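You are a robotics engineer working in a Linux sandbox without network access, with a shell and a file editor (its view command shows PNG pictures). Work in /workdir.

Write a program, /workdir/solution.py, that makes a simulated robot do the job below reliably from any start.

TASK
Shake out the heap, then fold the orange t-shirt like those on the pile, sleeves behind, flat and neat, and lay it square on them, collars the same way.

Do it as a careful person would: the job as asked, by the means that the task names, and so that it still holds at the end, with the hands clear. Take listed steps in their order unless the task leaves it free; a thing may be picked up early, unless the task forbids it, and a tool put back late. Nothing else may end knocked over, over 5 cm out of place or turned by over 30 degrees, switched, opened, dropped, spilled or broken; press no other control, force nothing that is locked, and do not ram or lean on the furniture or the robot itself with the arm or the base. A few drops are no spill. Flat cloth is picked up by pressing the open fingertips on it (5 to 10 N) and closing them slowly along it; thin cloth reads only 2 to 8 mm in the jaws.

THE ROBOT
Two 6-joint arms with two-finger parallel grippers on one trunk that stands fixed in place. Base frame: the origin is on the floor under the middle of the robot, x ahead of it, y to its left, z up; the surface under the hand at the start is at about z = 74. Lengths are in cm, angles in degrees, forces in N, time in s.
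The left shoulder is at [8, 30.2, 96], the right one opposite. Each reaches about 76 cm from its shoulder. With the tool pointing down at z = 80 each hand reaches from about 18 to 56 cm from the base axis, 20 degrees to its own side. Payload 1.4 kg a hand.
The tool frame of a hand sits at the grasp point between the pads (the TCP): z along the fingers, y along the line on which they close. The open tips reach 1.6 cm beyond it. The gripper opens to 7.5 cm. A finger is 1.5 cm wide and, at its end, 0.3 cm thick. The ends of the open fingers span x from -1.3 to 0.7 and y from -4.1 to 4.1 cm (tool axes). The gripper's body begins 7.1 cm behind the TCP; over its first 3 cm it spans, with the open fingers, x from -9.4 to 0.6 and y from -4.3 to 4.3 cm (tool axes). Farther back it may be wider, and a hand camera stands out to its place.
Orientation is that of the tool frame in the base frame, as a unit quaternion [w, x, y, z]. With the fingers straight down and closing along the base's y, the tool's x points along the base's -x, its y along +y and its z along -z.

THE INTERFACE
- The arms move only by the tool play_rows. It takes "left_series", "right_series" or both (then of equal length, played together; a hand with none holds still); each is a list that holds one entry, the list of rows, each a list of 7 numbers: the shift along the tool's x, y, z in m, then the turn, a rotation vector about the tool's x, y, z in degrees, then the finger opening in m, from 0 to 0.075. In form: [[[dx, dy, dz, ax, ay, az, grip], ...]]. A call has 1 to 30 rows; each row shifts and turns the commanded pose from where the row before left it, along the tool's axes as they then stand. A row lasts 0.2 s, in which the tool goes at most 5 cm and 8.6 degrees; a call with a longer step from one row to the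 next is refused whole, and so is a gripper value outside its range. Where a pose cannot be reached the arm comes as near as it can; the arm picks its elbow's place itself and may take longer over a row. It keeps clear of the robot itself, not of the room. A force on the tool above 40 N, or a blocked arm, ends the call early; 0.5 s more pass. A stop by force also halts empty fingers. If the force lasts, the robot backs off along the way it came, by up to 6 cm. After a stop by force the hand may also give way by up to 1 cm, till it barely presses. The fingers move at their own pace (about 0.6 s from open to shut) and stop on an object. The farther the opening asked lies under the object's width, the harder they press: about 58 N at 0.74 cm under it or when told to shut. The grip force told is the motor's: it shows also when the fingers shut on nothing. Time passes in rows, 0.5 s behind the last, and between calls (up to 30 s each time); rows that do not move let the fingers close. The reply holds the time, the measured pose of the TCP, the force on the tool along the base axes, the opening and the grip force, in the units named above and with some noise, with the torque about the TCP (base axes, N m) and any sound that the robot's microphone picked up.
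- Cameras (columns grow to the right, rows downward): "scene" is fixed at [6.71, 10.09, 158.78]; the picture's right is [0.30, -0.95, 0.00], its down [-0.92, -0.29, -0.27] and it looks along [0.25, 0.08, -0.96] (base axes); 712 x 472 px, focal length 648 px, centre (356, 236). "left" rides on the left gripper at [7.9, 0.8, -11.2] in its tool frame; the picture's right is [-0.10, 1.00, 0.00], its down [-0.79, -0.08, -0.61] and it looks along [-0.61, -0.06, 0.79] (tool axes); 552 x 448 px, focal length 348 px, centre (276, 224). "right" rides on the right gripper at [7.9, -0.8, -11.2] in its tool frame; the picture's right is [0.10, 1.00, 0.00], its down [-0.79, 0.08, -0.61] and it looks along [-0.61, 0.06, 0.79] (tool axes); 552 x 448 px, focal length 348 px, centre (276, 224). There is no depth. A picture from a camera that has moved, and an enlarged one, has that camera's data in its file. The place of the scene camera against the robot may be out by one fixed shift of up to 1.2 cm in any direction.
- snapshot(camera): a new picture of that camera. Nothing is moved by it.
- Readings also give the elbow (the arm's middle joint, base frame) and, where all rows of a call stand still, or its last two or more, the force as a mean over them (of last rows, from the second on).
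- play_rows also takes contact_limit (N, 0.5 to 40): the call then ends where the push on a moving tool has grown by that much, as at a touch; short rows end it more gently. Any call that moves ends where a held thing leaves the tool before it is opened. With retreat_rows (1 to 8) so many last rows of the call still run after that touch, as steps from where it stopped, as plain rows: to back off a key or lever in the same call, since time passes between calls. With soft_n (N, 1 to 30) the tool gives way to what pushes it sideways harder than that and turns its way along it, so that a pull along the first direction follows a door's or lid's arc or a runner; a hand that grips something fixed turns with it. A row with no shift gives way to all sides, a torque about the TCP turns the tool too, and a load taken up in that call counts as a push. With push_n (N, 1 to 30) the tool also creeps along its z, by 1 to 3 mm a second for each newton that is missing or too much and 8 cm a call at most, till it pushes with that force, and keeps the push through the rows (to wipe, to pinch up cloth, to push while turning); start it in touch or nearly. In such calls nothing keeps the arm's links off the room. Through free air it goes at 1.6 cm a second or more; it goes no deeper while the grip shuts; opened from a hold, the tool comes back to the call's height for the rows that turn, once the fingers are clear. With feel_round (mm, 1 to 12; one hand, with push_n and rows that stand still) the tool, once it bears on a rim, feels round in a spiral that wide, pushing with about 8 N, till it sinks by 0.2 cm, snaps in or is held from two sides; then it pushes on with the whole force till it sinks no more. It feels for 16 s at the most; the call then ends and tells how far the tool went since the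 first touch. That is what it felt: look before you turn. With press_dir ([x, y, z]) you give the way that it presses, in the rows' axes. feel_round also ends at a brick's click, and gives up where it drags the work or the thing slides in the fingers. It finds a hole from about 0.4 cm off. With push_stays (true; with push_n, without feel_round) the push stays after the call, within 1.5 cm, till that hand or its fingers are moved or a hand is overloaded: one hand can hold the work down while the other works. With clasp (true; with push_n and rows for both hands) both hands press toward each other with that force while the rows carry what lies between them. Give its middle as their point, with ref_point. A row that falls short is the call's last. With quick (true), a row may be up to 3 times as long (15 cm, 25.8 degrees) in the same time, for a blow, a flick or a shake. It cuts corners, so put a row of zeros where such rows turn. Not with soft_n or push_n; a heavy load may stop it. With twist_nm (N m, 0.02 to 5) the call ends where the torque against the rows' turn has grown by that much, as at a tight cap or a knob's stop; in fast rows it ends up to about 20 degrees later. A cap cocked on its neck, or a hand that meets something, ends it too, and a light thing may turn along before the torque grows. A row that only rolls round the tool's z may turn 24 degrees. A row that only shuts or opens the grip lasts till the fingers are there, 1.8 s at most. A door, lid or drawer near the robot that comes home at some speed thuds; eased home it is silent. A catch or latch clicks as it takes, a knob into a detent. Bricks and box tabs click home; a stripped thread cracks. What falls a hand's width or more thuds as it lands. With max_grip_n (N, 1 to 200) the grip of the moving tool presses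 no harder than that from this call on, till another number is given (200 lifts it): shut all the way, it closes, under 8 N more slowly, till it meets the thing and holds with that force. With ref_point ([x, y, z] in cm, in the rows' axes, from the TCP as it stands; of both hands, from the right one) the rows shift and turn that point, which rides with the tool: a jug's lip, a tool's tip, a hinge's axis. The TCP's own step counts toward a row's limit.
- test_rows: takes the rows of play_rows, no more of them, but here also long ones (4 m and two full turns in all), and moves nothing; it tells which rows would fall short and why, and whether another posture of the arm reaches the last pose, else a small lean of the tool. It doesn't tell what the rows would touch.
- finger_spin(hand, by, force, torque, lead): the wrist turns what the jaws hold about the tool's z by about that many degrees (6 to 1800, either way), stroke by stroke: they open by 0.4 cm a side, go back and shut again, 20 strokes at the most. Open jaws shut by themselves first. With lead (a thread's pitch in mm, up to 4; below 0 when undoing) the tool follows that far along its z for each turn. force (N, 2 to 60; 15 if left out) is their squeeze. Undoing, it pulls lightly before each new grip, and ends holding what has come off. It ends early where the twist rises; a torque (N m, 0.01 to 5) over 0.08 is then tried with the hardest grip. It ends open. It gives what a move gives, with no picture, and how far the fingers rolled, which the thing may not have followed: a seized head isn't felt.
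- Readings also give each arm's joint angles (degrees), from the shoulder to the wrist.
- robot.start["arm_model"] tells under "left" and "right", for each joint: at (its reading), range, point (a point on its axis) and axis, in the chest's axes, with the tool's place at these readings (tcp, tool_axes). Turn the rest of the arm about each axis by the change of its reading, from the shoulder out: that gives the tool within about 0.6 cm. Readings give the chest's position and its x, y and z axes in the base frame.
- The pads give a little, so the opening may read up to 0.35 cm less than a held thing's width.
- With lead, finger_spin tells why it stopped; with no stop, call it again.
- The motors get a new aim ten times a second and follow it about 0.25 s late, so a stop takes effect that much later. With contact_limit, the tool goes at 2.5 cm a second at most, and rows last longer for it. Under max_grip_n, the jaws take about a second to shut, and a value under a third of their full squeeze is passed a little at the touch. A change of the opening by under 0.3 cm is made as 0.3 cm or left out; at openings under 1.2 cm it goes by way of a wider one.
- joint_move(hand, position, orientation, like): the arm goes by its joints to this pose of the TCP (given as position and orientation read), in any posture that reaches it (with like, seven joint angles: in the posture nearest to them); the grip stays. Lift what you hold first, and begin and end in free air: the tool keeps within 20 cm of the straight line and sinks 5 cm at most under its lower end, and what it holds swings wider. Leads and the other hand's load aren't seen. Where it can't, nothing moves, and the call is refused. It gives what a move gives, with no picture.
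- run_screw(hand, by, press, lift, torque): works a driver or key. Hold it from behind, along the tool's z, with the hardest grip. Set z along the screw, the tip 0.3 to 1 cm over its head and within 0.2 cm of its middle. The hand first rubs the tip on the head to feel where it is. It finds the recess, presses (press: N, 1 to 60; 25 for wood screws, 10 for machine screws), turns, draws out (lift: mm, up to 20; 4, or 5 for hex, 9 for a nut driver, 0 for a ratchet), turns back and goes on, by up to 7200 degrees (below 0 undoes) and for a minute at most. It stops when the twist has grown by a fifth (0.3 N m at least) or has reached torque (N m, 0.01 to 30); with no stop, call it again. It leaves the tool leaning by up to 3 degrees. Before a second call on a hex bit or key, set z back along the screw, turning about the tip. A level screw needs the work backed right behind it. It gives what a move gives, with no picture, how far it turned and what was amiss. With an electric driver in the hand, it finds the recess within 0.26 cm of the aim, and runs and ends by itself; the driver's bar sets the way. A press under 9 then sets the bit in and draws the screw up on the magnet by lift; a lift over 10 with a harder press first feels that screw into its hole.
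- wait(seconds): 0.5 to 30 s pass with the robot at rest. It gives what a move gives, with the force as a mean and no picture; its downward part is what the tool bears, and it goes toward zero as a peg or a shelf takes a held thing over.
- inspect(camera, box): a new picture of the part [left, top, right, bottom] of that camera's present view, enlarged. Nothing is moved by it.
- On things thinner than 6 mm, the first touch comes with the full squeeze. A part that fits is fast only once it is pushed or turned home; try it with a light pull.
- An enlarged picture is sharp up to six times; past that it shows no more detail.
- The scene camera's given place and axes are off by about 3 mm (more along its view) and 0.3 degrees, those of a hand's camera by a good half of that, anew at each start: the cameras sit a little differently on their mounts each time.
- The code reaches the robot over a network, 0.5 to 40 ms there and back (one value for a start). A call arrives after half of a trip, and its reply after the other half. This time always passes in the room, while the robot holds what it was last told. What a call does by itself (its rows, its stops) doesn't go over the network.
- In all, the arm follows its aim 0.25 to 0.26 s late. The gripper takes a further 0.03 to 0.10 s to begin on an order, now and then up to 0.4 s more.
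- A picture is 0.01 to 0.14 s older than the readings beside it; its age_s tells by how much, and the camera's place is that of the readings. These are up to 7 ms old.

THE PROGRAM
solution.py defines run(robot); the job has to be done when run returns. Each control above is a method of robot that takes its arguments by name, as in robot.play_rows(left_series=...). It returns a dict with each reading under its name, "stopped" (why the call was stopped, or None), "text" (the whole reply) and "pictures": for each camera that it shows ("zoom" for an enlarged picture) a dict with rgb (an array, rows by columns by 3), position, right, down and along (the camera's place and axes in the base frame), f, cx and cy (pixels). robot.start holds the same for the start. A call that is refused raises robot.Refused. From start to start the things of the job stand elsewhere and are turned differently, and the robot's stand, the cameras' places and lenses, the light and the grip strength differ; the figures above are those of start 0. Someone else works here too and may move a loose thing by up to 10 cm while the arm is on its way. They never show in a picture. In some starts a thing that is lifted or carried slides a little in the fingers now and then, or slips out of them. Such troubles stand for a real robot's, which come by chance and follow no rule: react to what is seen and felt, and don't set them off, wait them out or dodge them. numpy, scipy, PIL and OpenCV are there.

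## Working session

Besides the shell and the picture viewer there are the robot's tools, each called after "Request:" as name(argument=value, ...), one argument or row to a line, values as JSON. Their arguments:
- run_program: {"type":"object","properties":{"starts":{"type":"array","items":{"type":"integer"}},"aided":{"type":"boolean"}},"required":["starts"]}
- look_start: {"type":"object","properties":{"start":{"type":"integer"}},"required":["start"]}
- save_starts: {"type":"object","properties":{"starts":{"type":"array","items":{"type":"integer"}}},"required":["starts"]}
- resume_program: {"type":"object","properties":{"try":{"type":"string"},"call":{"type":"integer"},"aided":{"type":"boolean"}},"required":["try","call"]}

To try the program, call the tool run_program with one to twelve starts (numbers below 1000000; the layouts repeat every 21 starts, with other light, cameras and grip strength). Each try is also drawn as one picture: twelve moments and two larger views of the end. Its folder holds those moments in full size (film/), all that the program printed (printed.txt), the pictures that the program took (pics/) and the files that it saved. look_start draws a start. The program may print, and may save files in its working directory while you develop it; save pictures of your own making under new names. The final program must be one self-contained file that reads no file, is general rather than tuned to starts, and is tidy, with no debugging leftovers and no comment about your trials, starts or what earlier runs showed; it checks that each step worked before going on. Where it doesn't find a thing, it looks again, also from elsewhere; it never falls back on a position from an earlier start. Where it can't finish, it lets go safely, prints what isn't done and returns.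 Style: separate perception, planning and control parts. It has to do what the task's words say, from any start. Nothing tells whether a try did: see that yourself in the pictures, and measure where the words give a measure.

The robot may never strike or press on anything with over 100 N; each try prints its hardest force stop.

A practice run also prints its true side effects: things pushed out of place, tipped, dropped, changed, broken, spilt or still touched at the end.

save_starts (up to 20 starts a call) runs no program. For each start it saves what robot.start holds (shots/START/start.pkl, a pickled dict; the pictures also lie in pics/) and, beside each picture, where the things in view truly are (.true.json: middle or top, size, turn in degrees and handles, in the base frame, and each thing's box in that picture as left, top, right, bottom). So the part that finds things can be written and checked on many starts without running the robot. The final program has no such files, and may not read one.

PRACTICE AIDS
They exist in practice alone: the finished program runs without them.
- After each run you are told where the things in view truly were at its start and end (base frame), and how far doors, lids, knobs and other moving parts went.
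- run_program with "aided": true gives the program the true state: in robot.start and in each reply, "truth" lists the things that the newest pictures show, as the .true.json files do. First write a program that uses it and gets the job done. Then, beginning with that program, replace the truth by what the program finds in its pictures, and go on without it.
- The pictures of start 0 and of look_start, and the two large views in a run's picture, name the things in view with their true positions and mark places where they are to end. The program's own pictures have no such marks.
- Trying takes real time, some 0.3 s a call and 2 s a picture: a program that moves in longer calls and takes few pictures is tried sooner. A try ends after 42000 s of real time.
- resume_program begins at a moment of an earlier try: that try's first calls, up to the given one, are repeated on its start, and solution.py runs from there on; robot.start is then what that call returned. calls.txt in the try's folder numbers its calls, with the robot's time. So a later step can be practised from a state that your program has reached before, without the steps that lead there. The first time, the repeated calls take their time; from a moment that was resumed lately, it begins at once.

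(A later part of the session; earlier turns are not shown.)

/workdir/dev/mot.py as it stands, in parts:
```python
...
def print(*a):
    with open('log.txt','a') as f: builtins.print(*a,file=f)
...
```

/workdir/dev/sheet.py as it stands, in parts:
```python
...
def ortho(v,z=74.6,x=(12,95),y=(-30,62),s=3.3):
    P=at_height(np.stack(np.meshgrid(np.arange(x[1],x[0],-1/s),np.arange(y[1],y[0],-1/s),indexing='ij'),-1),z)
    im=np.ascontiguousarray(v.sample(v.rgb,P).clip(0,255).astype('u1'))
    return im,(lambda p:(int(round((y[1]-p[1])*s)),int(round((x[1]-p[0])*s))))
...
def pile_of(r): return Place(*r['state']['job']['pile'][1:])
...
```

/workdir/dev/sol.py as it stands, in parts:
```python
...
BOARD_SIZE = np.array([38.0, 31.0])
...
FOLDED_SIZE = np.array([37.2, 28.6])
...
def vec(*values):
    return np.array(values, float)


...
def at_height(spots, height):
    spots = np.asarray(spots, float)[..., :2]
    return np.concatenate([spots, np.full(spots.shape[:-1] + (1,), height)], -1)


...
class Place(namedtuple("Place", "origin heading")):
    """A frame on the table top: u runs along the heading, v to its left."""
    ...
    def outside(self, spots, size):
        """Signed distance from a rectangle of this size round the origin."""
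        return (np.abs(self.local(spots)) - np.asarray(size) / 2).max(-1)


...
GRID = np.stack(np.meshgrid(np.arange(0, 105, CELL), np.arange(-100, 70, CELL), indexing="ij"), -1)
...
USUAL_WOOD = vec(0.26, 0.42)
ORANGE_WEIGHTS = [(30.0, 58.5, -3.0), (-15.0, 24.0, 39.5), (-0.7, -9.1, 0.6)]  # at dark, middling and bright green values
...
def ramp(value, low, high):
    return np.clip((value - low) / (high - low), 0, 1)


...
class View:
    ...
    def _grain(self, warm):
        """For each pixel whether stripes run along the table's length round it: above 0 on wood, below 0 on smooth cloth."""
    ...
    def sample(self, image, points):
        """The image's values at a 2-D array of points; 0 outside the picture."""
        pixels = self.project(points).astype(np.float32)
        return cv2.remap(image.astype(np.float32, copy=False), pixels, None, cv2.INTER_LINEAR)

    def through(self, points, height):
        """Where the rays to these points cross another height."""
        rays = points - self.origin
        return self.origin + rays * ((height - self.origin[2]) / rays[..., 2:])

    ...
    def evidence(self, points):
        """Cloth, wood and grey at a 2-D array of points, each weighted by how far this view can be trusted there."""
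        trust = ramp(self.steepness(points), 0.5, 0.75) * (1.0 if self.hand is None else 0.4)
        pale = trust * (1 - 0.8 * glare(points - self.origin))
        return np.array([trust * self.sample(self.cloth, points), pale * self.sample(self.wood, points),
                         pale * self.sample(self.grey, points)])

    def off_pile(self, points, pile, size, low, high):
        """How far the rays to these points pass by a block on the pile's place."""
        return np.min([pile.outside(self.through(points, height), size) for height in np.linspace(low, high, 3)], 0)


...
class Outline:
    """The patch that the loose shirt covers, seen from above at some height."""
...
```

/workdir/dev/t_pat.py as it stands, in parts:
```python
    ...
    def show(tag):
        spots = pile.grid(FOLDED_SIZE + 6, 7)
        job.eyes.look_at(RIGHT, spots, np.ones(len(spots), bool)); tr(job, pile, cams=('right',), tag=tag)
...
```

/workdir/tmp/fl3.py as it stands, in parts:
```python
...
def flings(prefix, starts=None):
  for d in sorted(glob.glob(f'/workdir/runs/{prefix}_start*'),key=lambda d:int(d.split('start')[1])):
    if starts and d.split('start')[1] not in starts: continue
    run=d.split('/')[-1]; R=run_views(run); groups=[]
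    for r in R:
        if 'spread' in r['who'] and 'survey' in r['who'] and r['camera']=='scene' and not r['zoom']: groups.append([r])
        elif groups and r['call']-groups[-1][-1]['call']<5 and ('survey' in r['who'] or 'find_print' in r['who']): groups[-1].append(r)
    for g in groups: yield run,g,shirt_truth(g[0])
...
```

```bash
cd /workdir; cat src/e_control.py; cat tmp/fl3.py; cat dev/hooks.py; cat dev/t_all.py
```

```text
# ------------------------------------------------------------------ control


class Arms:
    """Drives both hands and keeps track of what they were last told."""

    def __init__(self, robot):
        self.robot, self.state = robot, robot.start
        self.command = {side: (*self.pose(side), OPEN) for side in SIDES}
        self.adrift = set()  # hands whose commanded pose is known only roughly, as a move ended early

    def pose(self, side):
        w, x, y, z = self.state[side + "_orientation"]
        return vec(*self.state[side + "_position"]), Rotation.from_quat([x, y, z, w]).as_matrix()

    def clock(self):
        return self.state["clock"] - self.robot.start["clock"]

    def gap(self, side):
        return self.state[side + "_finger_gap"]

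    def holds(self, side):
        return self.command[side][2] == 0 and self.gap(side) > 0.07

    def holders(self):
        return [side for side in SIDES if self.holds(side)]

    def path(self, side):
        return Path(side, *self.command[side])

    def play(self, poses, **options):
        """Play one row for each (point, frame, grip); a call that ends early is a Trouble."""
        for first in range(0, len(next(iter(poses.values()))), 30):
            series, before = {}, dict(self.command)
            for side, steps in poses.items():
                rows = []
                for point, frame, grip in steps[first:first + 30]:
                    origin, axes, _ = self.command[side]
                    spin = Rotation.from_matrix(axes.T @ frame).as_rotvec(degrees=True)
                    rows.append([*map(float, axes.T @ (point - origin) / 100), *map(float, spin), round(float(grip), 4)])
                    self.command[side] = (point, frame, grip)
                series[side + "_series"] = [rows]
            note("check", self, poses, first)
            try:
                self.state = self.robot.play_rows(**series, **options)
            except self.robot.Refused as refusal:
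                self.command = before
                raise Trouble(f"a move was refused: {refusal}")
            note("moved", self, poses)
            if self.state["stopped"] or "out of reach" in self.state["text"]:
                for side in poses:
                    self.command[side] = (*self.pose(side), min(OPEN, self.gap(side) / 100) * (self.gap(side) > 1.5))
                    self.adrift.add(side)
                raise Trouble(f"a move ended early: {self.state['stopped'] or 'out of reach'}")

    def follow(self, paths, speed=4.6):
        """Play paths together at this many cm a row."""
        if speed > 5:
            self.play(sample_paths(list(paths), speed, 2 * speed), quick=True)
        else:
            self.play(sample_paths(list(paths), speed, 8))

    def travel(self, goals, grip=None, low=None):
        """Swing free hands to their poses, one after the other if they would meet; then straight down to low."""
        plans = []
        for late in (None, *goals):
            paths = {}
            for side in SIDES:
                path = paths[side] = self.path(side)
                path.rise(TABLE + 3).rise(min(85, goals[side][0][2]) if side in goals else 0, fit=True)
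                for its_turn in (side != late, side == late):
                    path.swing(*goals[side], grip) if its_turn and side in goals else path.stay(0)
            gap = clearance(*[(paths[side].points, paths[side].frames) for side in SIDES])[2 * len(Path.PARTS):].min()
            plans.append((gap, paths))
            if gap > 2.5:
                break
        paths = max(plans, key=lambda plan: plan[0])[1]
        if low is not None:
            for side in goals:
                paths[side].stay(0.7).line(*low[side], rows=2, fit=False)
        self.follow([paths[side] for side in goals], speed=8)

    def anchor(self, side):
        """Tell a hand in free air its pose anew, if that has become uncertain."""
        if side in self.adrift:
            point, frame, _ = self.command[side]
            x, y, z, w = Rotation.from_matrix(frame).as_quat().tolist()
            try:
                self.state = self.robot.joint_move(hand=side, position=point.tolist(), orientation=[w, x, y, z],
                                                   like=list(self.state[side + "_joint angles"]))
            except self.robot.Refused:
                return
            note("anchored", side, self.pose(side)[0] - point, angle_between(self.pose(side)[1], frame))
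            self.adrift.remove(side)

    def hover(self, poses, opening):
        """Bring the open fingers just over the poses at which they will pinch."""
        self.travel({side: (point + 8 * UP, frame) for side, (point, frame) in poses.items()}, opening,
                    {side: (point + 2 * UP, frame) for side, (point, frame) in poses.items()})

    def press_and_close(self, poses):
        """Press the open fingertips on the cloth and shut them slowly along it."""
        paths = []
        for side, (point, frame) in poses.items():
            point = point - at_height(0.4 * towards(heading_of(side, point)), 0)
            path = self.path(side).line(point + 1.8 * UP, frame, rows=1, fit=False).line(point, frame, rows=2, fit=False)
            paths.append(path.line(*pressed(side, point, frame), rows=3, fit=False).stay(1))
        rows = sample_paths(paths, 4.6, 8)
        for steps in rows.values():
            point, frame, opening = steps[-1]
            grips = [*np.linspace(opening, 0.015, int(opening / 0.0075))[1:], 0, 0, 0]
            # The hand trembles a little, as rows at rest would each wait for the fingers.
            steps += [(point + (0.16 * (k % 2 == 0) + 0.3 * k / len(grips)) * UP, frame, grip) for k, grip in enumerate(grips)]
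        self.play(rows)

    def pat(self, side, point, frame):
        """Come straight down on cloth with the fingers apart, and lift them again."""
        self.travel({side: (point + 11 * UP, frame)}, 0.05, {side: (point + 5 * UP, frame)})
        self.follow([self.path(side).line(point, rows=4, fit=False).stay(1).line(point + 9 * UP, rows=3)])

    def let_go(self, sides=SIDES):
        """Open the fingers a little, then lift them off the cloth."""
        paths = []
        for side in sides:
            path = self.path(side).stay(2, max(0.03, self.command[side][2]))
            back = np.clip(radius_of(side, path.end) - 60, 0, 5) * towards(heading_of(side, path.end))
            paths.append(path.line(path.end + at_height(-back, np.clip(110 - path.end[2], 0, 7))))
        if paths:
            self.follow(paths)

    def span(self):
        """How far apart the hands' fingertips are."""
        left, right = (self.pose(side)[0] + TIP * self.command[side][1][:, 2] for side in SIDES)
        return norm(left - right)

    def ridge(self, heading):
        """The ridge that the hands hold now, if it faces this way."""
        return Ridge(self.span() / 2, tuple(wrap(yaw_of(self.command[side][1]) - heading) for side in SIDES))

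    def carry(self, ways, speed=4.6, rest=0):
        """Take what the hands hold through these poses, then rest some rows."""
        paths = []
        for side, poses in ways.items():
            path = self.path(side).rise(TABLE + 3)
            for pose in poses:
                path.line(*pose)
            paths.append(path.stay(rest))
        self.follow(paths, speed)

    def whip(self, ways):
        """Throw what the hands hold through these poses, one quick row for each."""
        rows = {side: [] for side in ways}
        for side, poses in ways.items():
            _, frame, grip = self.command[side]
            for point, wanted in poses:
                spin = Rotation.from_matrix(frame.T @ wanted).as_rotvec(degrees=True)
                frame = frame @ Rotation.from_rotvec(spin * min(1, 20 / max(norm(spin), 1e-6)), degrees=True).as_matrix()
                rows[side].append((point, frame, grip))
        self.play(rows, quick=True)

    def tauten(self, ridge, place, height):
        """Draw the hands apart till the cloth holds them back; gives the ridge at its own length."""
        while ridge.half < 41 and 2 * ridge.half - self.span() < 2.4:
            ridge = ridge.wider(3.6)
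            self.carry(ridge.way(place, [(0, height)]), speed=1.8)
        note("taut", 2 * ridge.half, self.span())
        return ridge.wider(-1.3 * (2 * ridge.half - self.span()))

    def _feel_table(self, point, frame):
        """Touch down with the right hand's shut fingertips; gives how far below their reading they really are."""
        point = point + (TABLE - in_tool(point, frame, SHUT_TIP)[:, 2].min()) * UP
        self.travel({RIGHT: (point + 13 * UP, frame)}, 0.0, {RIGHT: (point + 4 * UP, frame)})
        self.follow([self.path(RIGHT).line(*braced(RIGHT, point, frame, -1.5 * UP), rows=6, fit=False).stay(1)])
        sag = in_tool(*self.pose(RIGHT), SHUT_TIP)[:, 2].min() - TABLE
        note("sag", sag)
        return np.clip(sag, -0.3, 0.2)

    def push_pile(self, pile, push):
        """Push the pile by its board with the right hand, keeping the fingertips just off the table."""
        poses = push_poses(pile, push)
        point, frame, inward = poses[0]
        sag = self._feel_table(point - 4 * inward, frame)
        ways = [(point - 2.5 * inward, frame)] + [(point + inward * min(step, 1), frame)
                                                  for step, (point, frame, inward) in enumerate(poses)]
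        raised = 0.0
        for point, frame in ways:
            self.follow([self.path(RIGHT).line(point + (sag + raised) * UP, frame, rows=2, fit=False)], speed=1.8)
            note("step", raised, {RIGHT: self.pose(RIGHT)[0] - point - sag * UP})
            scraping = self.state["right_wrist_force"][2] > 7
            raised += 0.8 if scraping else 0.7 * np.clip(point[2] + sag - self.pose(RIGHT)[0][2], -0.7, 0.35)
        path, inward = self.path(RIGHT), poses[-1][2]
        self.follow([path.line(path.end - 3.5 * inward + 0.8 * UP, rows=2, fit=False).line(path.end - inward + 12 * UP)])


class Eyes:
    """Takes pictures, and remembers how each camera renders the table."""

    def __init__(self, robot, arms):
        self.robot, self.arms, self.wood_colours = robot, arms, {}
        self.wood_colours[LEFT] = View(robot.start["pictures"][LEFT], (*arms.pose(LEFT), arms.gap(LEFT))).wood_colour

    def _view(self, camera, picture):
        hand = (*self.arms.pose(camera), self.arms.gap(camera)) if camera in SIDES else None
        view = View(picture, hand, self.wood_colours.get(camera))
        self.wood_colours[camera] = view.wood_colour
        note("view", camera, picture, view)
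        return view

    def glance(self, camera):
        return self._view(camera, self.robot.snapshot(camera=camera)["pictures"][camera])

    def look(self, camera):
        """A view from a camera, and a closer, darker one where part of the table is burnt out."""
        views = [self.glance(camera)]
        box = views[0].burnt_box()
        if box:
            views.append(self._view(camera, self.robot.inspect(camera=camera, box=box)["pictures"]["zoom"]))
        return views

    def look_at(self, side, spots, wanted):
        """Views of some spots, above all the wanted ones, from a pose of the hand that is made for them."""
        self.arms.travel({side: viewpoint(side, spots, wanted, self.arms.command[OTHER[side]])}, 0.0)
        return self.look(side)

    def look_down(self, side, point):
        """Views from just above a point, where the slant of the hand's camera matters least."""
        frame = leaning(side, point + 8 * UP)
        self.arms.travel({side: (point + 8 * UP + at_height(2.5 * frame[:, 0], 0), frame)}, OPEN)
        return self.look(side)
"face-up flings: every view's top picture and the vote"
import sys; sys.path.insert(0,'/workdir/dev')
from sheet import *
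import re
def flings(prefix, starts=None):
  for d in sorted(glob.glob(f'/workdir/runs/{prefix}_start*'),key=lambda d:int(d.split('start')[1])):
    if starts and d.split('start')[1] not in starts: continue
    run=d.split('/')[-1]; R=run_views(run); groups=[]
    for r in R:
        if 'spread' in r['who'] and 'survey' in r['who'] and r['camera']=='scene' and not r['zoom']: groups.append([r])
        elif groups and r['call']-groups[-1][-1]['call']<5 and ('survey' in r['who'] or 'find_print' in r['who']): groups[-1].append(r)
    for g in groups: yield run,g,shirt_truth(g[0])
if __name__=='__main__':
  ims=[]
  for run,g,t in flings(sys.argv[1]):
    if f"{run[9:]}:{g[0]['call']}" not in sys.argv[2:]:
        if not sys.argv[2:]: print(f"{run[9:]}:{g[0]['call']}",t['lies_open'],'UP' if t['own_corners'][0][1]>t['own_corners'][1][1] else 'down',[r['camera'][0]+'z'*r['zoom'] for r in g],np.round([c[:2] for c in t['own_corners']+[t['neck']]]).astype(int).tolist())
        continue
    row=[]
    V=[r['load']() for r in g]
    for r,v in zip(g,V):
        if r['zoom']: continue
        im,px=ortho(v,x=(12,100),s=3.6); cv2.putText(im,f"{run[9:]} #{r['call']} {r['camera']}",(2,14),0,.5,(255,255,255),1); row.append(im)
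    o=Outline([v for r,v in zip(g,V) if 'survey' in r['who']],pile_of(g[0]))
    for p in o.rim[::3]: cv2.circle(row[0],px(p),0,(0,255,255),-1)
    for q in t['own_corners']+[t['neck']]: cv2.circle(row[0],px(q),3,(0,0,255),-1)
    ims+=(row+[row[0]*0]*3)[:3]
  show(ims,6)
# ---- development only
import time as _time, pickle as _pickle, sys as _sys, os as _os, glob as _glob, traceback as _tb
np.set_printoptions(suppress=True, precision=1, linewidth=250)
_D = {'t': _time.time(), 'calls': 0, 'job': None, 'ck': [], 'views': [], 'truth': None}
def log(*a):
    with open('log.txt', 'a') as f: print(*a, file=f)
def _who():
    f = _sys._getframe(2); names = []
    while f and f.f_code.co_name not in ('run', 'go'):
        if f.f_code.co_name not in ('play', 'follow', '<listcomp>', '<genexpr>', '_view', 'glance'): names.append(f.f_code.co_name)
        f = f.f_back
    return '<'.join(names[:3])
def _truth(r):
    out = ''
    for t in r.get('truth') or []:
        if t['name'] == 'orange t-shirt' and _os.environ.get('NOT'): pass
        elif t['name'] == 'orange t-shirt': out += f" T {t['own_corners']} neck {t['neck']} open {t['lies_open']} top {t['top_z']}"
        elif t['name'].startswith(('folded', 'shirt board')): out += f" P{t['centre'][2]:.0f} {t['centre'][:2]} {t['yaw'] + 90}"
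    return out
class TimeUp(BaseException): pass
class Spy:
    def __init__(s, robot): s.r = robot; s.start = robot.start; s.Refused = robot.Refused
    def __getattr__(s, name):
        def call(**kw):
            if _D.get('last', {}).get('clock', 0) > _D.get('limit', 1e9): raise TimeUp()
            _D['calls'] += 1; r = getattr(s.r, name)(**kw); _D['last'] = r
            return r
        return call
def _state(job):
    return {'command': dict(job.arms.command), 'woods': dict(job.eyes.wood_colours),
            'job': {k: (('Place', v.origin, v.heading) if isinstance(v, Place) else v) for k, v in job.__dict__.items() if k not in ('arms', 'eyes')}}
def note(kind, *a):
    if kind == 'check':
        b, poses, first = a; n = len(next(iter(poses.values()))[first:first + 30])
        for side, steps in poses.items():
            P = np.array([s[0] for s in steps[first:first + n]]); m = margins(side, P, np.array([s[1] for s in steps[first:first + n]])); m[P[:, 2] < 77.5, -1] = 0
            if m.min() < -3.5: k = m.min(1).argmin(); log('WARN reach', _who(), side, P[k], m[k].argmin(), round(m.min(), 1))
        cl = min(clearance(*[(poses[s][k] if s in poses else b.command[s])[:2] for s in SIDES]) for k in range(first, first + n))
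        if cl < 2: log('WARN clearance', _who(), round(cl, 1))
    elif kind == 'moved':
        b, poses = a; r = b.state; out = f"#{_D['calls']} [{_who()}] {_time.time() - _D['t']:.0f}s t={r['clock']}"; _D['t'] = _time.time()
        for s in poses:
            p, R = b.pose(s); out += f" | {s[0]} {p} e{p - b.command[s][0]} {angle_between(R, b.command[s][1]):.0f}d F{np.round(r[s + '_wrist_force']).astype(int)} g{b.gap(s)}"
        for l in r['text'].split('\n'):
            if l and not (l.startswith(('left_', 'right_', 'chest', 'clock')) or 'joints allow' in l): out += '\n    ! ' + l
        log(out)
        if _D['job']:
            _D['ck'].append((r['clock'], list(r['left_position']) + list(r['right_position']), _state(_D['job']))); _pickle.dump(_D['ck'], open('ck.pkl', 'wb'))
    elif kind == 'outline': pass
    elif kind == 'hover':
        F = _D['job'].arms.command[a[0]][1]; log('   hover', a[0][0], a[1].spot, f'c{a[1].closing:.0f} yaw {yaw_of(F):.0f} lean {np.degrees(np.arccos(min(1, -F[2, 2]))):.0f} shift', a[2])
        _D['views'][-1]['pinch'] = (tuple(a[1]), a[2]); _pickle.dump(_D['views'], open('views.pkl', 'wb'))
    elif kind == 'step':
        log('   step', round(a[0], 1), *[f"{s[0]} {e}" for s, e in a[1].items()], _truth(_D['job'].arms.robot.snapshot(camera='right')) if 0 else '')
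    elif kind == 'view':
        cam, pic, v = a; r = _D['last']
        _D['views'].append({'call': _D['calls'], 'camera': cam, 'zoom': 'zoom' in r['pictures'], 'who': _who(), 'hand': v.hand, 'wood': v.wood_colour, 'truth': r.get('truth'),
                            'poses': {s: _D['job'].arms.pose(s) for s in SIDES}, 'state': _state(_D['job'])})
        _pickle.dump(_D['views'], open('views.pkl', 'wb')); t = _truth(r)
        log(f"#{_D['calls']} see {cam}{'(zoom)' if 'zoom' in r['pictures'] else ''}{t if t != _D['truth'] else ''}"); _D['truth'] = t or _D['truth']
    else:
        log('  ', kind, *[(f'({x.origin[0]:.1f},{x.origin[1]:.1f},{x.heading:.1f})' if isinstance(x, Place) else round(float(x), 2) if isinstance(x, (float, np.floating)) else x) for x in a])
def make_job(robot, resume=None):
    if resume and LEFT not in robot.start['pictures']: robot.start['pictures'][LEFT] = robot.snapshot(camera=LEFT)['pictures'][LEFT]
    job = _D['job'] = Job(Spy(robot))
    if resume:
        r = robot.start; key = np.array(list(r['left_position']) + list(r['right_position']))
        ck = [c for f in _glob.glob(f'/workdir/runs/{resume}/ck.pkl') for c in _pickle.load(open(f, 'rb'))]
        c = min(ck, key=lambda c: abs(c[0] - r['clock']) + norm(key - c[1])); log('restore', c[0], r['clock'], norm(key - c[1]))
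        job.arms.command = c[2]['command']; job.eyes.wood_colours = c[2]['woods']
        job.__dict__.update({k: (Place(*v[1:]) if isinstance(v, tuple) and v[:1] == ('Place',) else v) for k, v in c[2]['job'].items()})
    return job
_run = run
def run(robot):
    try: go(robot)
    except Trouble as e: log('TROUBLE', e)
    except TimeUp: log('TIME UP')
    except Exception: log('CRASH', _tb.format_exc())

def ticket(n):
    for k in range(n):
        try: _os.close(_os.open(f'/workdir/tmp/tk/{k}', _os.O_CREAT | _os.O_EXCL)); return k
        except FileExistsError: pass
    return 0

def tr(job, place, cams=('scene',), tag=''):
    job.eyes.glance(cams[0]); T = _D['last'].get('truth') or []; t = [x for x in T if x['name'] == 'orange t-shirt']
    P = [x for x in T if x['name'].startswith('folded') and x['centre'][2] > 77]
    if place is None: place = Place(vec(*P[0]['centre'][:2]), P[0]['yaw'] + 90) if P else job.pile
    for t in t: log('   LOCAL', tag, 'own', [np.round(place.local(vec(*c)), 1).tolist() for c in t['own_corners'] + [t['neck']]], 'box', [np.round(place.local(vec(*c)), 1).tolist() for c in t['corners']], t['lies_open'], t['top_z'])
TIME_ALLOWED = 650.0
_le = Job.lay_error
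def _lay_error(self):
    e = _le(self); tr(self, None, tag='laid'); return e
Job.lay_error = _lay_error
_cp = Job.check_packet
def _check(self, slack):
    self.park(); tr(self, None, tag='free'); _cp(self, slack)
Job.check_packet = _check
_pat = Arms.pat
def _pat2(self, *a):
    tr(_D['job'], None, cams=('right',), tag='prepat'); _pat(self, *a)
Arms.pat = _pat2
_Job = Job
def go(robot):
    global Job
    job = make_job(robot); _D['limit'] = TIME_ALLOWED + 300
    Job = lambda robot: job
    _run(robot); tr(job, None, tag='end')
```

```bash
cd /workdir; python3 tmp/fl3.py 058; grep -h -E "body|spread \(" runs/058_start114/log.txt | head -20; cat dev/sheet.py | head -80
```

```text
113:75 0.89 down ['s', 'l', 'r', 'l'] [[22, -6], [22, 37], [78, 45], [76, -12], [86, 17]]
113:152 0.87 UP ['s', 'l'] [[22, 37], [22, -6], [79, -5], [74, 41], [86, 20]]
114:75 0.92 UP ['s', 'sz', 'l'] [[23, 38], [23, -7], [74, -16], [71, 42], [85, 19]]
114:134 0.92 UP ['s', 'sz', 'l'] [[22, 38], [22, -7], [78, -12], [76, 40], [88, 18]]
114:195 0.92 UP ['s', 'sz', 'l'] [[23, 39], [23, -8], [79, -6], [75, 43], [88, 17]]
114:253 0.88 UP ['s', 'sz', 'l'] [[23, 38], [24, -4], [80, -6], [75, 41], [88, 19]]
114:348 0.9 down ['s', 'sz', 'l', 'l'] [[25, -8], [21, 36], [76, 39], [80, -5], [88, 18]]
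114:413 0.89 UP ['s', 'sz', 'l'] [[24, 34], [20, -4], [77, -8], [79, 40], [87, 18]]
115:179 0.9 UP ['s', 'l'] [[23, 38], [24, -5], [80, -1], [76, 48], [90, 15]]
116:71 0.91 down ['s', 'l', 'r', 'l'] [[22, -5], [23, 37], [76, 47], [78, -1], [88, 19]]
116:142 0.92 UP ['s', 'l', 'r'] [[22, 36], [23, -6], [80, -8], [77, 40], [90, 18]]
118:79 0.91 UP ['s', 'sz', 'l'] [[22, 38], [24, -7], [78, -11], [75, 39], [88, 20]]
119:110 0.9 down ['s', 'sz', 'l', 'r', 'l'] [[22, -6], [23, 37], [80, 41], [78, -14], [86, 19]]
119:275 0.87 down ['s', 'sz', 'l', 'r', 'l'] [[21, -4], [25, 38], [78, 47], [78, -10], [86, 20]]
119:356 0.88 UP ['s', 'sz', 'l', 'r'] [[20, 38], [23, -5], [76, -9], [75, 39], [85, 16]]
120:96 0.88 down ['s', 'sz', 'l', 'r', 'l'] [[21, -7], [23, 38], [78, 41], [77, 0], [87, 15]]
120:199 0.89 UP ['s', 'sz', 'l', 'r'] [[22, 38], [24, -5], [74, -4], [75, 42], [86, 10]]
121:77 0.91 UP ['s', 'sz', 'l', 'r'] [[23, 36], [22, -5], [78, -6], [77, 48], [88, 13]]
122:98 0.88 down ['s', 'sz', 'l', 'r', 'l'] [[23, -8], [22, 40], [78, 41], [80, -6], [86, 20]]
122:178 0.87 UP ['s', 'sz', 'l', 'r'] [[25, 37], [23, -9], [75, -13], [70, 43], [84, 18]]
122:239 0.89 UP ['s', 'sz', 'l', 'r'] [[21, 38], [23, -7], [78, 0], [77, 43], [85, 17]]
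123:67 0.88 down ['s', 'l', 'r', 'l'] [[23, -6], [22, 39], [77, 46], [72, -7], [86, 11]]
123:140 0.89 UP ['s', 'l', 'r'] [[22, 38], [21, -6], [78, -6], [75, 43], [86, 17]]
124:69 0.91 UP ['s'] [[23, 40], [23, -8], [81, -4], [76, 43], [89, 17]]
125:84 0.86 down ['s', 'l', 'l'] [[22, -5], [24, 36], [70, 46], [77, -6], [86, 22]]
125:152 0.89 UP ['s', 'l'] [[20, 39], [22, -6], [77, -6], [75, 40], [87, 20]]
   body (22.5,16.2,-5.1) 53.65 46.63 [-0.2  0.1 -0.2 -0.5 -1.  -1.3 -1.5 -2.3 -3.1 -3.6 -3.9 -4.1 -3.7] [-23.4 -22.8 -23.1 -24.5 -26.3 -26.  -25.4 -26.7 -31.2 -25.7] [22.8 23.3 23.8 24.4 24.9 25.4 25.9 26.4 26.7 28. ]
   spread (21.0,16.3,-5.1) None [44.8  4.6]
   body (22.5,16.0,-5.4) 53.13 47.12 [ 1.7  1.4  0.8  0.6  0.  -0.2 -0.8 -1.1 -1.3 -1.4 -1.7 -1.9 -2. ] [-23.1 -23.3 -23.3 -23.2 -26.  -25.7 -25.4 -26.6 -30.9 -25.3] [23.  23.6 24.1 24.4 24.9 25.5 26.  26.5 26.8 27.3]
   spread (21.8,16.0,-5.4) None [46.8  5. ]
   body (22.5,15.9,-5.2) 53.13 47.09 [ 1.4  0.9  0.6  0.3 -0.2 -0.5 -1.  -1.3 -1.6 -1.9 -2.4 -1.9 -1.9] [-23.2 -23.2 -23.2 -24.4 -25.9 -25.8 -25.6 -27.  -30.9 -25.3] [23.2 23.7 23.9 24.5 24.7 25.3 25.8 26.1 26.6 26.9]
   spread (21.5,15.5,-5.2) None [47.3  4.8]
   body (22.6,16.0,-6.4) 50.97 45.73 [ 2.   1.4  1.   0.5  0.1 -0.5 -0.8 -1.1 -1.7 -2.1 -2.4 -2.4 -2.3] [-21.8 -22.7 -22.9 -22.8 -25.5 -24.6 -24.4 -25.2 -30.4 -25. ] [22.2 22.8 23.3 23.9 24.3 24.8 25.4 25.8 25.9 26. ]
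   spread (21.8,16.2,-6.4) 50.97 [47.1  5. ]
   body (22.6,15.1,-6.5) 52.08 46.53 [ 2.   1.4  1.1  0.5  0.1 -0.2 -0.8 -1.2 -1.7 -2.1 -2.4 -3.  -3.9] [-23.2 -23.3 -23.  -22.9 -25.5 -25.2 -24.8 -25.5 -29.5 -23.8] [22.6 23.2 23.5 24.1 24.5 25.  25.6 26.2 26.8 27.4]
   spread (21.7,15.2,-6.5) 52.08 None
   body (22.6,18.6,-7.9) 56.71 45.94 [ 0.9  0.5  0.3 -0.1 -0.5 -0.8 -1.1 -1.5 -1.7 -1.8 -2.  -2.4 -2.5] [-23.1 -22.9 -22.7 -22.6 -25.2 -24.6 -25.2 -25.5 -31.9 -31.2] [21.6 22.8 23.9 24.3 24.5 24.9 25.1 25.5 25.7 26.8]
   spread (21.2,16.5,-7.9) None [46.9  6.1]
"python3 dev/sheet.py WHO RUN... : top views of the scene pictures taken in WHO"
from off import *
def ortho(v,z=74.6,x=(12,95),y=(-30,62),s=3.3):
    P=at_height(np.stack(np.meshgrid(np.arange(x[1],x[0],-1/s),np.arange(y[1],y[0],-1/s),indexing='ij'),-1),z)
    im=np.ascontiguousarray(v.sample(v.rgb,P).clip(0,255).astype('u1'))
    return im,(lambda p:(int(round((y[1]-p[1])*s)),int(round((x[1]-p[0])*s))))
def shirt_truth(r): return next((t for t in r['truth'] or [] if t['name']=='orange t-shirt'),None)
def groups(run,who):
    R=run_views(run); out=[]
    for k,r in enumerate(R):
        if r['camera']=='scene' and not r['zoom'] and any(w in r['who'] for w in who.split(',')):
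            out.append([r]+([R[k+1]] if k+1<len(R) and R[k+1]['zoom'] else []))
    return out
def pile_of(r): return Place(*r['state']['job']['pile'][1:])
if __name__=='__main__':
    ims=[]
    for run in sys.argv[2:]:
        for g in groups(run,sys.argv[1]):
            V=[r['load']() for r in g]; im,px=ortho(V[0]); t=shirt_truth(g[0])
            try:
                o=Outline(V,pile_of(g[0]))
                for p in o.rim[::3]: cv2.circle(im,px(p),0,(0,255,255),-1)
            except Trouble: pass
            if t:
                for k,c in enumerate(t['own_corners']+[t['neck']]):
                    q=V[0].through(vec(*c)[None],74.6)[0]; cv2.circle(im,px(q),3,[(0,0,255),(0,160,255),(0,160,0),(0,255,0),(255,255,255)][k],-1)
            cv2.putText(im,run.split('start')[1]+' #%d'%g[0]['call'],(4,14),0,.5,(255,255,255),1); ims.append(im)
    show(ims,min(6,len(ims)))
def loc(r,P,z,u=(-8,42),w=(-32,32),s=9):
    v=r['load'](); raw=load(r['file'])['rgb']
    G=np.stack(np.meshgrid(np.arange(u[1],u[0],-1/s),np.arange(w[1],w[0],-1/s),indexing='ij'),-1)
    im=np.ascontiguousarray(v.sample(np.float32(raw),at_height(P.origin+G@P.axes,z)).clip(0,255).astype('u1'))
    return im,(lambda a,b:(int(round((w[1]-b)*s)),int(round((u[1]-a)*s))))
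def on_pile(r,P=None,s=9,z=79.8):
    P=P or pile_of(r); im,px=loc(r,P,z,(-25,25),(-22,22),s)
    cv2.rectangle(im,px(18.6,14.3),px(-18.6,-14.3),(0,255,255),1); return imTraceback (most recent call last):
  File "/workdir/tmp/fl3.py", line 28, in <module>
    show(ims,6)
    ~~~~^^^^^^^
  File "/workdir/dev/off.py", line 16, in show
    h=max(i.shape[0] for i in ims); W=max(i.shape[1] for i in ims); T=[]
ValueError: max() iterable argument is empty
```

```bash
cd /workdir; cat > tmp/fl4.py <<'E'
from fl3 import *
ims=[]
for run,g,t in flings('058'):
    if f"{run[9:]}:{g[0]['call']}" not in sys.argv[1:]: continue
    V=[r['load']() for r in g if 'survey' in r['who']]
    o=Outline(V,pile_of(g[0]))
    row=[]
    for v in V[:2]:
        im,px=ortho(v,x=(12,100),y=(-35,55),s=4.4); row.append(im)
        P=at_height(np.stack(np.meshgrid(np.arange(100,12,-1/4.4),np.arange(55,-35,-1/4.4),indexing='ij'),-1),74.6)
        c,w,gr=v.evidence(P); row.append(np.ascontiguousarray(np.uint8(255*np.dstack([c,w,gr]).clip(0,1))))
    for p in o.rim[::3]: cv2.circle(row[0],px(p),0,(0,255,255),-1)
    ims+=row
show(ims,4)
E
cd tmp; rm -f m.png; python3 fl4.py 114:75 119:356 120:199
```

```text
(no output)
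```

View /workdir/tmp/m.png

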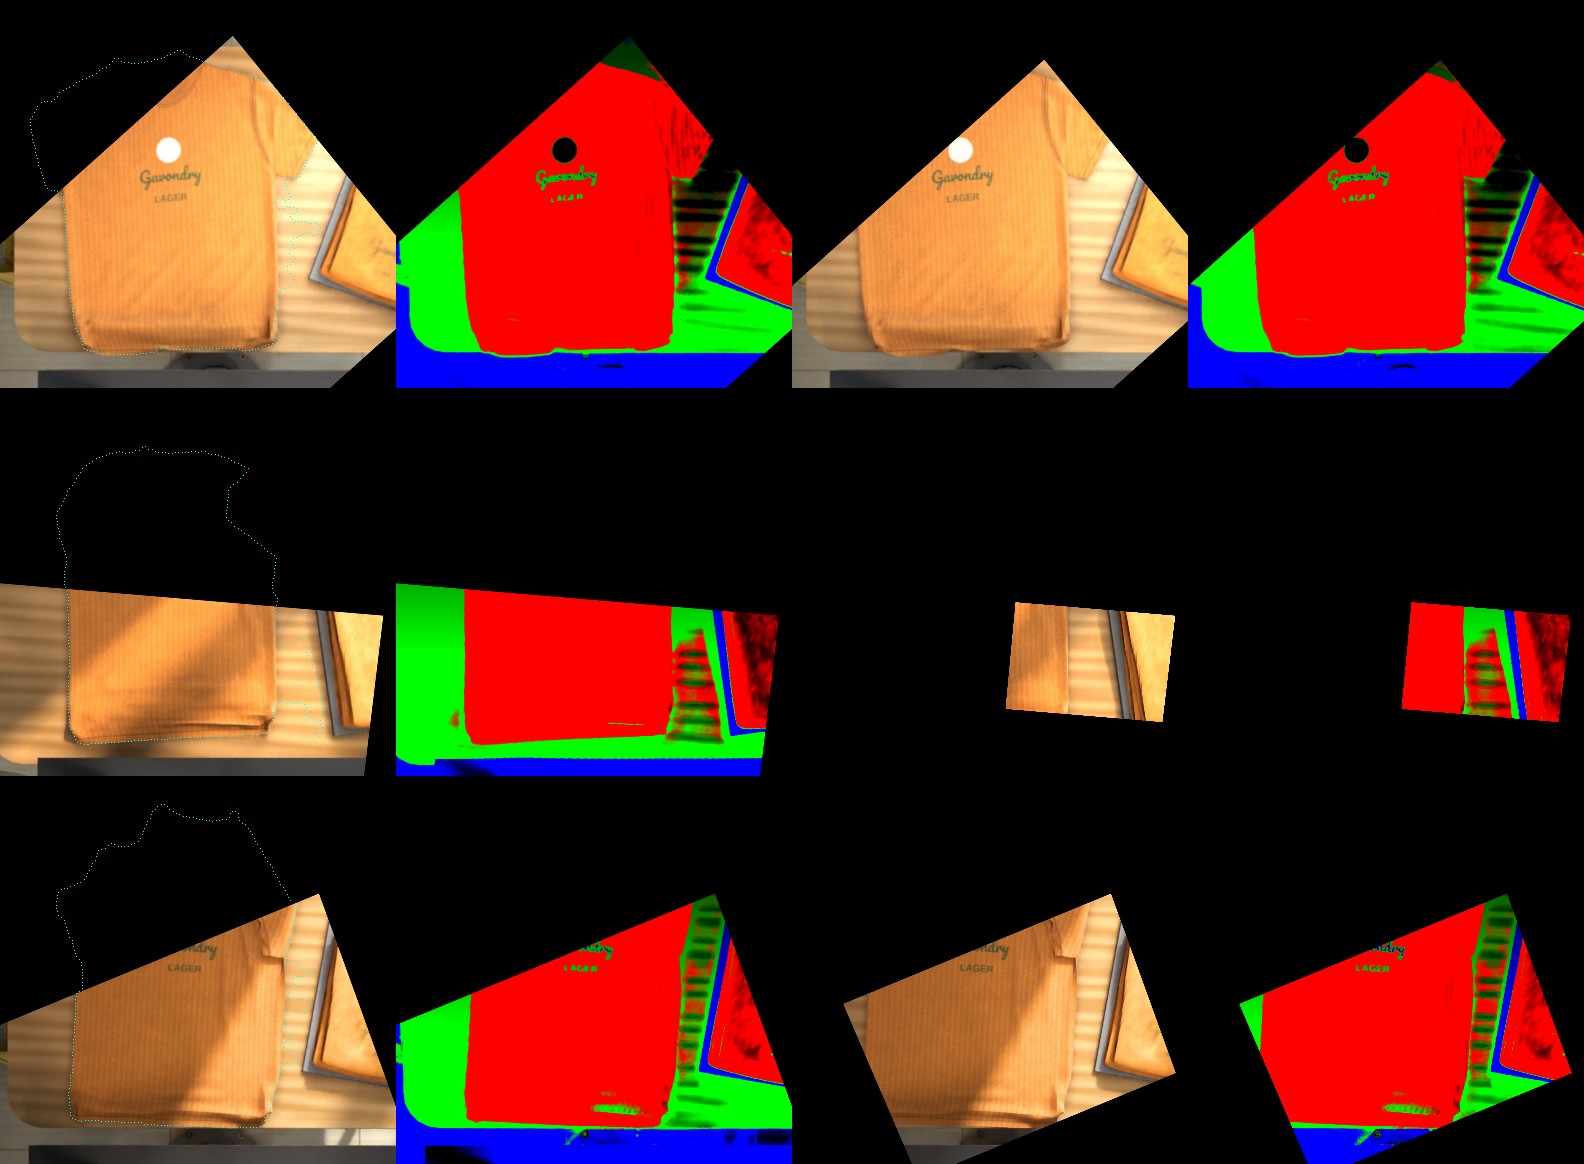

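```bash
cd /workdir; cat dev/off.py; cat > tmp/br1.py <<'E'
from fl3 import *
def raw(v):
    wc=USUAL_WOOD if v.wood_colour is None else v.wood_colour
    red, green = v.rgb[..., 0], v.rgb[..., 1]
    reddish, yellowish = np.moveaxis(v.tint - wc.astype(np.float32), -1, 0)
    warm = ramp(np.minimum(reddish + 0.3 * v.burnt + 0.14, yellowish + 0.24), -0.03, 0.03)
    legible = v.free * ramp(red, 25, 45) * ramp(green, 240, 195)
    a,b,c = (np.float32(np.interp(green, (40, 140, 200), w)) for w in ORANGE_WEIGHTS)
    return a*reddish+b*yellowish+c+8*float((wc-USUAL_WOOD).sum()), v._grain(legible*warm), legible*warm, reddish, yellowish
def true_pile(r):
    P=[x for x in r['truth'] if x['name'].startswith('folded')]
    return Place(vec(*P[0]['centre'][:2]),P[0]['yaw']+90) if P else pile_of(r)
if __name__=='__main__':
  seen=set()
  for run,g,t in flings('058'):
    if run in seen: continue
    seen.add(run)
    for r in g[:2]:
        if r['camera']!='scene': continue
        v=r['load'](); o,gr,w,re_,ye=raw(v); P=at_height(GRID[::2,::2],74.3); pile=true_pile(g[0])
        ys=sorted(c[1] for c in t['own_corners'][:2]); X,Y=P[...,0],P[...,1]
        body=(X>27)&(X<60)&(Y>ys[0]+1)&(Y<ys[1]-1)
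        off=v.off_pile(P,pile,BOARD_SIZE,74,79)
        pl=pile.outside(v.through(P,78.9),FOLDED_SIZE)<-2
        wood=(X>26)&(X<58)&((Y<ys[0]-4)|(Y>ys[1]+4))&(off>1.5)&(Y>-58)&(Y<50)
        G=v.sample(v.rgb[...,1],P); ok=v.sample(w,P)>.5; O=v.sample(o,P); GR=v.sample(gr,P); YE=v.sample(ye,P)
        print(run[9:],'z'*r['zoom'],np.round(v.wood_colour,2).tolist())
        for lo,hi in ((135,160),(160,185),(185,215)):
            s=''
            for n,m in (('body',body),('pile',pl),('wood',wood)):
                k=m&ok&(G>lo)&(G<=hi)
                s+=f"  {n} {k.sum():5d} "+(f"o{np.percentile(O[k],[10,50,90]).round(1).tolist()!s:20} g{np.percentile(GR[k],[10,50,90]).round(2).tolist()!s:22}" if k.sum()>100 else ' '*45)
            print('   ',lo,s)
E
cd tmp; python3 br1.py | sed -E 's/(\.[0-9]{2})[0-9]+/\1/g'
```

```text
import sys,json,glob,pickle,os,time; sys.path.insert(0,'/workdir/dev')
from sol import *
np.set_printoptions(suppress=True,precision=1,linewidth=200)
CAM={LEFT:(vec(7.9,.8,-11.2),np.array([[-.1,.995,0],[-.79,-.08,-.61],[-.61,-.06,.79]])),RIGHT:(vec(7.9,-.8,-11.2),np.array([[.1,.995,0],[-.79,.08,-.61],[-.61,.06,.79]]))}
def load(f):
    j=json.load(open(f[:-4]+'.json')); j['rgb']=cv2.imread(f)[...,::-1].copy(); return j
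def view(f,gap=0.0,side=None,wood=None):
    p=load(f); side=side or next((a for a in SIDES if f.endswith(a+'.png')),None)
    if side is None: return View(p,None,wood)
    A=np.array([p['right'],p['down'],p['along']]); U,_,V=np.linalg.svd(A.T@CAM[side][1]); F=U@V
    return View(p,(vec(*p['position'])-F@CAM[side][0],F,gap),wood)
def paint(v):
    c=v.cloth[...,None]*vec(255,80,0)+v.wood[...,None]*vec(60,160,60)+v.grey[...,None]*vec(110,110,130)
    return np.clip(c,0,255).astype('u1')
def show(ims,cols,w=None,out='/workdir/tmp/m.png'):
    h=max(i.shape[0] for i in ims); W=max(i.shape[1] for i in ims); T=[]
    for i in ims:
        i=np.clip(i,0,255).astype('u1'); c=np.zeros((h,W,3),'u1'); c[:i.shape[0],:i.shape[1]]=i if i.ndim==3 else i[...,None]; T.append(c if w is None else cv2.resize(c,(w,int(h*w/W)),interpolation=cv2.INTER_AREA))
    while len(T)%cols: T.append(T[0]*0)
    cv2.imwrite(out,np.vstack([np.hstack(T[k:k+cols]) for k in range(0,len(T),cols)])[...,::-1])
def truth(s):
    "things by name for a layout"
    out={}
    for k in (s,s%21,s%21+21):
        for f in sorted(glob.glob(f'/workdir/shots/{k}/pics/*.true.json')):
            for t in json.load(open(f))['things']:
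                n=t['name']+(' low' if t['name'].startswith('folded') and t['centre'][2]<77 else ''); out.setdefault(n,t)
    return out
def true_pile(s):
    T=truth(s); t=T.get('folded orange t-shirt') or T.get('shirt board')
    return None if t is None else Place(vec(*t['centre'][:2]),t['yaw']+90)
def true_pile(s):
    T=truth(s); t=T.get('folded orange t-shirt') or T.get('shirt board')
    for f in [] if t else glob.glob('/workdir/runs/030_start*/data.pkl'):
        if int(f.split('start')[1].split('/')[0])%21==s%21:
            for e in pickle.load(open(f,'rb')):
                if e[0]=='truth':
                    for x in e[2] or []:
                        if x['name'].startswith('folded') and x['centre'][2]>77: t=t or x
    return None if t is None else Place(vec(*t['centre'][:2]),t['yaw']+90)
def run_views(run):
    "the Views of a dev run, with their records"
    out=[]
    R=pickle.load(open(f'/workdir/runs/{run}/views.pkl','rb')); F=sorted(glob.glob(f'/workdir/runs/{run}/pics/*.png'))
    for r,f in zip(R,F[len(F)-len(R):]):
        assert f.endswith(('zoom' if r['zoom'] else r['camera'])+'.png'),f
        r['load']=(lambda f=f,r=r,wood='run': View(load(f),r['hand'],r['wood'] if isinstance(wood,str) else wood)); r['file']=f; out.append(r)
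    return out
113  [0.27, 0.41]
    135   body   863 o[7.8, 8.3, 8.9]      g[-0.35, -0.35, -0.32]   pile  2670 o[7.6, 9.1, 10.0]     g[-0.35, -0.35, -0.17]   wood   634 o[-8.9, -6.7, -4.8]   g[-0.0, 0.17, 0.43]    
    160   body     0                                                pile    83                                                wood   389 o[-6.4, -5.2, -4.5]   g[-0.06, 0.21, 0.47]   
    185   body     0                                                pile    21                                                wood     3                                              
114  [0.25, 0.40]
    135   body  2230 o[6.0, 8.0, 8.6]      g[-0.35, -0.35, -0.03]   pile    19                                                wood   618 o[-12.0, -8.5, -6.5]  g[-0.1, 0.21, 0.42]    
    160   body  2674 o[6.6, 7.1, 7.6]      g[-0.35, -0.35, -0.3]    pile   210 o[2.4, 7.6, 10.3]     g[-0.35, -0.31, -0.1]    wood   321 o[-7.0, -5.6, -3.9]   g[-0.01, 0.35, 0.45]   
    185   body   645 o[7.7, 8.4, 9.7]      g[-0.35, -0.35, -0.35]   pile   886 o[9.6, 11.7, 13.2]    g[-0.35, -0.35, -0.11]   wood   356 o[-3.2, -2.1, -0.9]   g[-0.25, 0.36, 0.44]   
114 z [0.25, 0.40]
    135   body  2759 o[6.4, 8.0, 8.6]      g[-0.35, -0.35, -0.05]   pile     9                                                wood   336 o[-12.7, -9.5, -7.1]  g[-0.01, 0.32, 0.42]   
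    160   body  2286 o[6.5, 7.1, 7.7]      g[-0.35, -0.35, -0.33]   pile   123 o[-0.9, 6.0, 9.7]     g[-0.35, -0.34, -0.12]   wood   197 o[-6.8, -4.6, -3.2]   g[0.12, 0.36, 0.45]    
    185   body   333 o[7.7, 8.3, 9.2]      g[-0.35, -0.35, -0.35]   pile   937 o[10.2, 12.4, 13.4]   g[-0.35, -0.35, -0.06]   wood   402 o[-3.0, -1.8, -0.9]   g[-0.25, 0.38, 0.45]   
115  [0.28, 0.46]
    135   body   994 o[6.8, 7.3, 8.0]      g[-0.35, -0.35, -0.23]   pile  2057 o[6.5, 8.6, 9.4]      g[-0.35, -0.35, -0.22]   wood   684 o[-12.1, -8.8, -6.4]  g[0.03, 0.36, 0.44]    
    160   body     0                                                pile   599 o[6.1, 7.5, 8.3]      g[-0.35, -0.35, -0.11]   wood   184 o[-7.8, -6.1, -5.1]   g[0.0, 0.26, 0.39]     
    185   body     0                                                pile    17                                                wood     0                                              
116  [0.23, 0.37]
    135   body  1319 o[7.5, 8.4, 9.0]      g[-0.35, -0.35, -0.3]    pile   367 o[5.1, 8.2, 9.5]      g[-0.35, -0.35, -0.15]   wood   150 o[-12.4, -9.4, -6.3]  g[-0.09, 0.13, 0.23]   
    160   body   198 o[7.1, 7.8, 8.3]      g[-0.35, -0.35, -0.33]   pile   294 o[7.4, 8.6, 10.3]     g[-0.35, -0.35, -0.35]   wood   342 o[-6.2, -2.1, -0.8]   g[-0.04, 0.14, 0.27]   
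    185   body     0                                                pile   340 o[5.8, 7.1, 7.6]      g[-0.35, -0.35, -0.35]   wood   339 o[-1.7, -1.0, -0.4]   g[0.0, 0.2, 0.33]      
118  [0.25, 0.34]
    135   body    85                                                pile   812 o[3.8, 8.6, 9.6]      g[-0.35, -0.35, -0.13]   wood    95                                              
    160   body     2                                                pile  2258 o[4.7, 6.4, 7.9]      g[-0.35, -0.35, 0.01]    wood    43                                              
    185   body     0                                                pile   299 o[-1.1, 4.5, 5.5]     g[-0.35, -0.31, 0.14]    wood   194 o[-1.9, -1.3, -0.5]   g[0.09, 0.2, 0.29]     
118 z [0.25, 0.34]
    135   body     0                                                pile  2513 o[6.5, 8.7, 9.4]      g[-0.35, -0.35, -0.04]   wood    31                                              
    160   body     0                                                pile   419 o[-2.0, 6.5, 7.7]     g[-0.35, -0.34, 0.09]    wood   168 o[-5.5, -4.6, -4.0]   g[0.15, 0.23, 0.3]     
    185   body     0                                                pile    24                                                wood    62                                              
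119  [0.27, 0.40]
    135   body   845 o[8.4, 9.5, 10.4]     g[-0.35, -0.35, -0.27]   pile     1                                                wood   106 o[-8.7, -6.7, -3.9]   g[-0.34, -0.14, 0.2]   
    160   body  1445 o[8.2, 8.6, 9.1]      g[-0.35, -0.35, -0.22]   pile     1                                                wood   128 o[-5.9, -2.1, 1.1]    g[-0.12, 0.14, 0.25]   
    185   body     0                                                pile   154 o[7.3, 8.1, 9.1]      g[-0.35, -0.35, -0.35]   wood   354 o[0.4, 2.1, 3.1]      g[-0.03, 0.22, 0.37]   
119 z [0.27, 0.40]
    135   body   264 o[8.2, 9.2, 9.9]      g[-0.35, -0.35, -0.25]   pile     0                                                wood    76                                              
    160   body   136 o[8.3, 8.7, 9.1]      g[-0.35, -0.35, -0.35]   pile     1                                                wood   199 o[-5.2, 0.5, 2.2]     g[-0.12, 0.13, 0.26]   
    185   body     0                                                pile   261 o[8.2, 9.2, 10.5]     g[-0.35, -0.35, -0.35]   wood   301 o[0.5, 1.8, 2.6]      g[-0.11, 0.17, 0.32]   
120  [0.28, 0.43]
    135   body   299 o[5.7, 6.8, 7.6]      g[-0.35, -0.35, -0.06]   pile    12                                                wood    49                                              
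    160   body   729 o[2.3, 3.0, 4.7]      g[-0.35, -0.35, -0.14]   pile    85                                                wood    92                                              
    185   body   127 o[2.0, 2.2, 2.5]      g[-0.35, -0.35, -0.35]   pile   382 o[2.5, 3.6, 4.2]      g[-0.35, -0.35, -0.18]   wood   393 o[-1.7, -0.3, 0.6]    g[0.01, 0.19, 0.37]    
120 z [0.28, 0.43]
    135   body   263 o[6.2, 7.1, 7.8]      g[-0.35, -0.35, -0.11]   pile    11                                                wood    23                                              
    160   body   689 o[2.5, 3.3, 5.2]      g[-0.35, -0.35, -0.13]   pile    81                                                wood    67                                              
    185   body   217 o[2.3, 2.6, 3.0]      g[-0.35, -0.35, -0.35]   pile   378 o[2.5, 3.9, 4.5]      g[-0.35, -0.35, -0.2]    wood   373 o[-1.3, 0.0, 1.0]     g[-0.06, 0.14, 0.25]   
121  [0.23, 0.36]
    135   body  1962 o[6.4, 7.1, 7.6]      g[-0.35, -0.35, -0.3]    pile     0                                                wood    17                                              
    160   body   887 o[6.8, 7.2, 7.6]      g[-0.35, -0.35, -0.31]   pile    31                                                wood   102 o[-8.0, -5.9, -3.8]   g[-0.35, 0.06, 0.17]   
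    185   body     0                                                pile   553 o[6.5, 7.8, 9.3]      g[-0.35, -0.35, -0.18]   wood   573 o[-5.1, -3.0, -2.2]   g[-0.35, 0.06, 0.36]   
121 z [0.23, 0.36]
    135   body   181 o[6.4, 7.0, 7.7]      g[-0.35, -0.35, -0.35]   pile     0                                                wood    21                                              
    160   body   663 o[6.8, 7.3, 7.8]      g[-0.35, -0.35, -0.35]   pile    47                                                wood   126 o[-7.9, -5.6, -4.1]   g[-0.35, 0.01, 0.19]   
    185   body     0                                                pile   647 o[6.3, 7.7, 8.9]      g[-0.35, -0.35, -0.14]   wood   586 o[-4.9, -3.3, -2.5]   g[-0.35, 0.07, 0.36]   
122  [0.27, 0.41]
    135   body    44                                                pile     0                                                wood     0                                              
    160   body     0                                                pile     3                                                wood   155 o[-4.2, -3.5, -2.8]   g[0.16, 0.32, 0.39]    
    185   body     0                                                pile   200 o[2.4, 3.5, 4.3]      g[-0.35, -0.35, -0.16]   wood   572 o[-3.2, -2.5, -1.7]   g[0.14, 0.31, 0.41]    
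122 z [0.27, 0.41]
    135   body     0                                                pile    65                                                wood   382 o[-9.8, -8.8, -7.8]   g[0.08, 0.29, 0.38]    
    160   body     0                                                pile   188 o[4.0, 4.9, 5.7]      g[-0.35, -0.35, -0.17]   wood   462 o[-8.6, -7.5, -6.4]   g[0.11, 0.27, 0.39]    
    185   body     0                                                pile    18                                                wood    37                                              
123  [0.27, 0.43]
    135   body  1910 o[5.2, 7.2, 8.6]      g[-0.35, -0.35, -0.26]   pile  1101 o[0.4, 2.8, 5.8]      g[-0.35, -0.26, 0.04]    wood   446 o[-9.0, -6.8, -5.2]   g[0.05, 0.35, 0.44]    
    160   body     8                                                pile  1669 o[0.7, 2.1, 3.8]      g[-0.35, -0.35, -0.15]   wood   593 o[-6.8, -5.1, -4.1]   g[0.08, 0.26, 0.41]    
    185   body     0                                                pile    56                                                wood   100                                              
124  [0.25, 0.41]
    135   body   136 o[6.4, 6.9, 7.3]      g[-0.35, -0.35, -0.35]   pile   112 o[-4.6, 6.9, 8.0]     g[-0.35, -0.35, -0.21]   wood   312 o[-14.7, -11.0, -8.0] g[0.15, 0.33, 0.5]     
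    160   body     0                                                pile    13                                                wood     0                                              
    185   body     0                                                pile    18                                                wood     0                                              
125  [0.25, 0.38]
    135   body   176 o[3.3, 6.5, 7.6]      g[-0.35, -0.34, 0.38]    pile   136 o[2.8, 4.4, 6.9]      g[-0.35, -0.35, -0.16]   wood   622 o[-11.0, -8.0, -6.5]  g[0.08, 0.25, 0.39]    
    160   body     1                                                pile   130 o[-0.2, 1.4, 2.2]     g[-0.35, -0.35, -0.32]   wood   366 o[-8.4, -6.8, -6.1]   g[0.12, 0.27, 0.37]    
    185   body     0                                                pile     0                                                wood     0                                              
```

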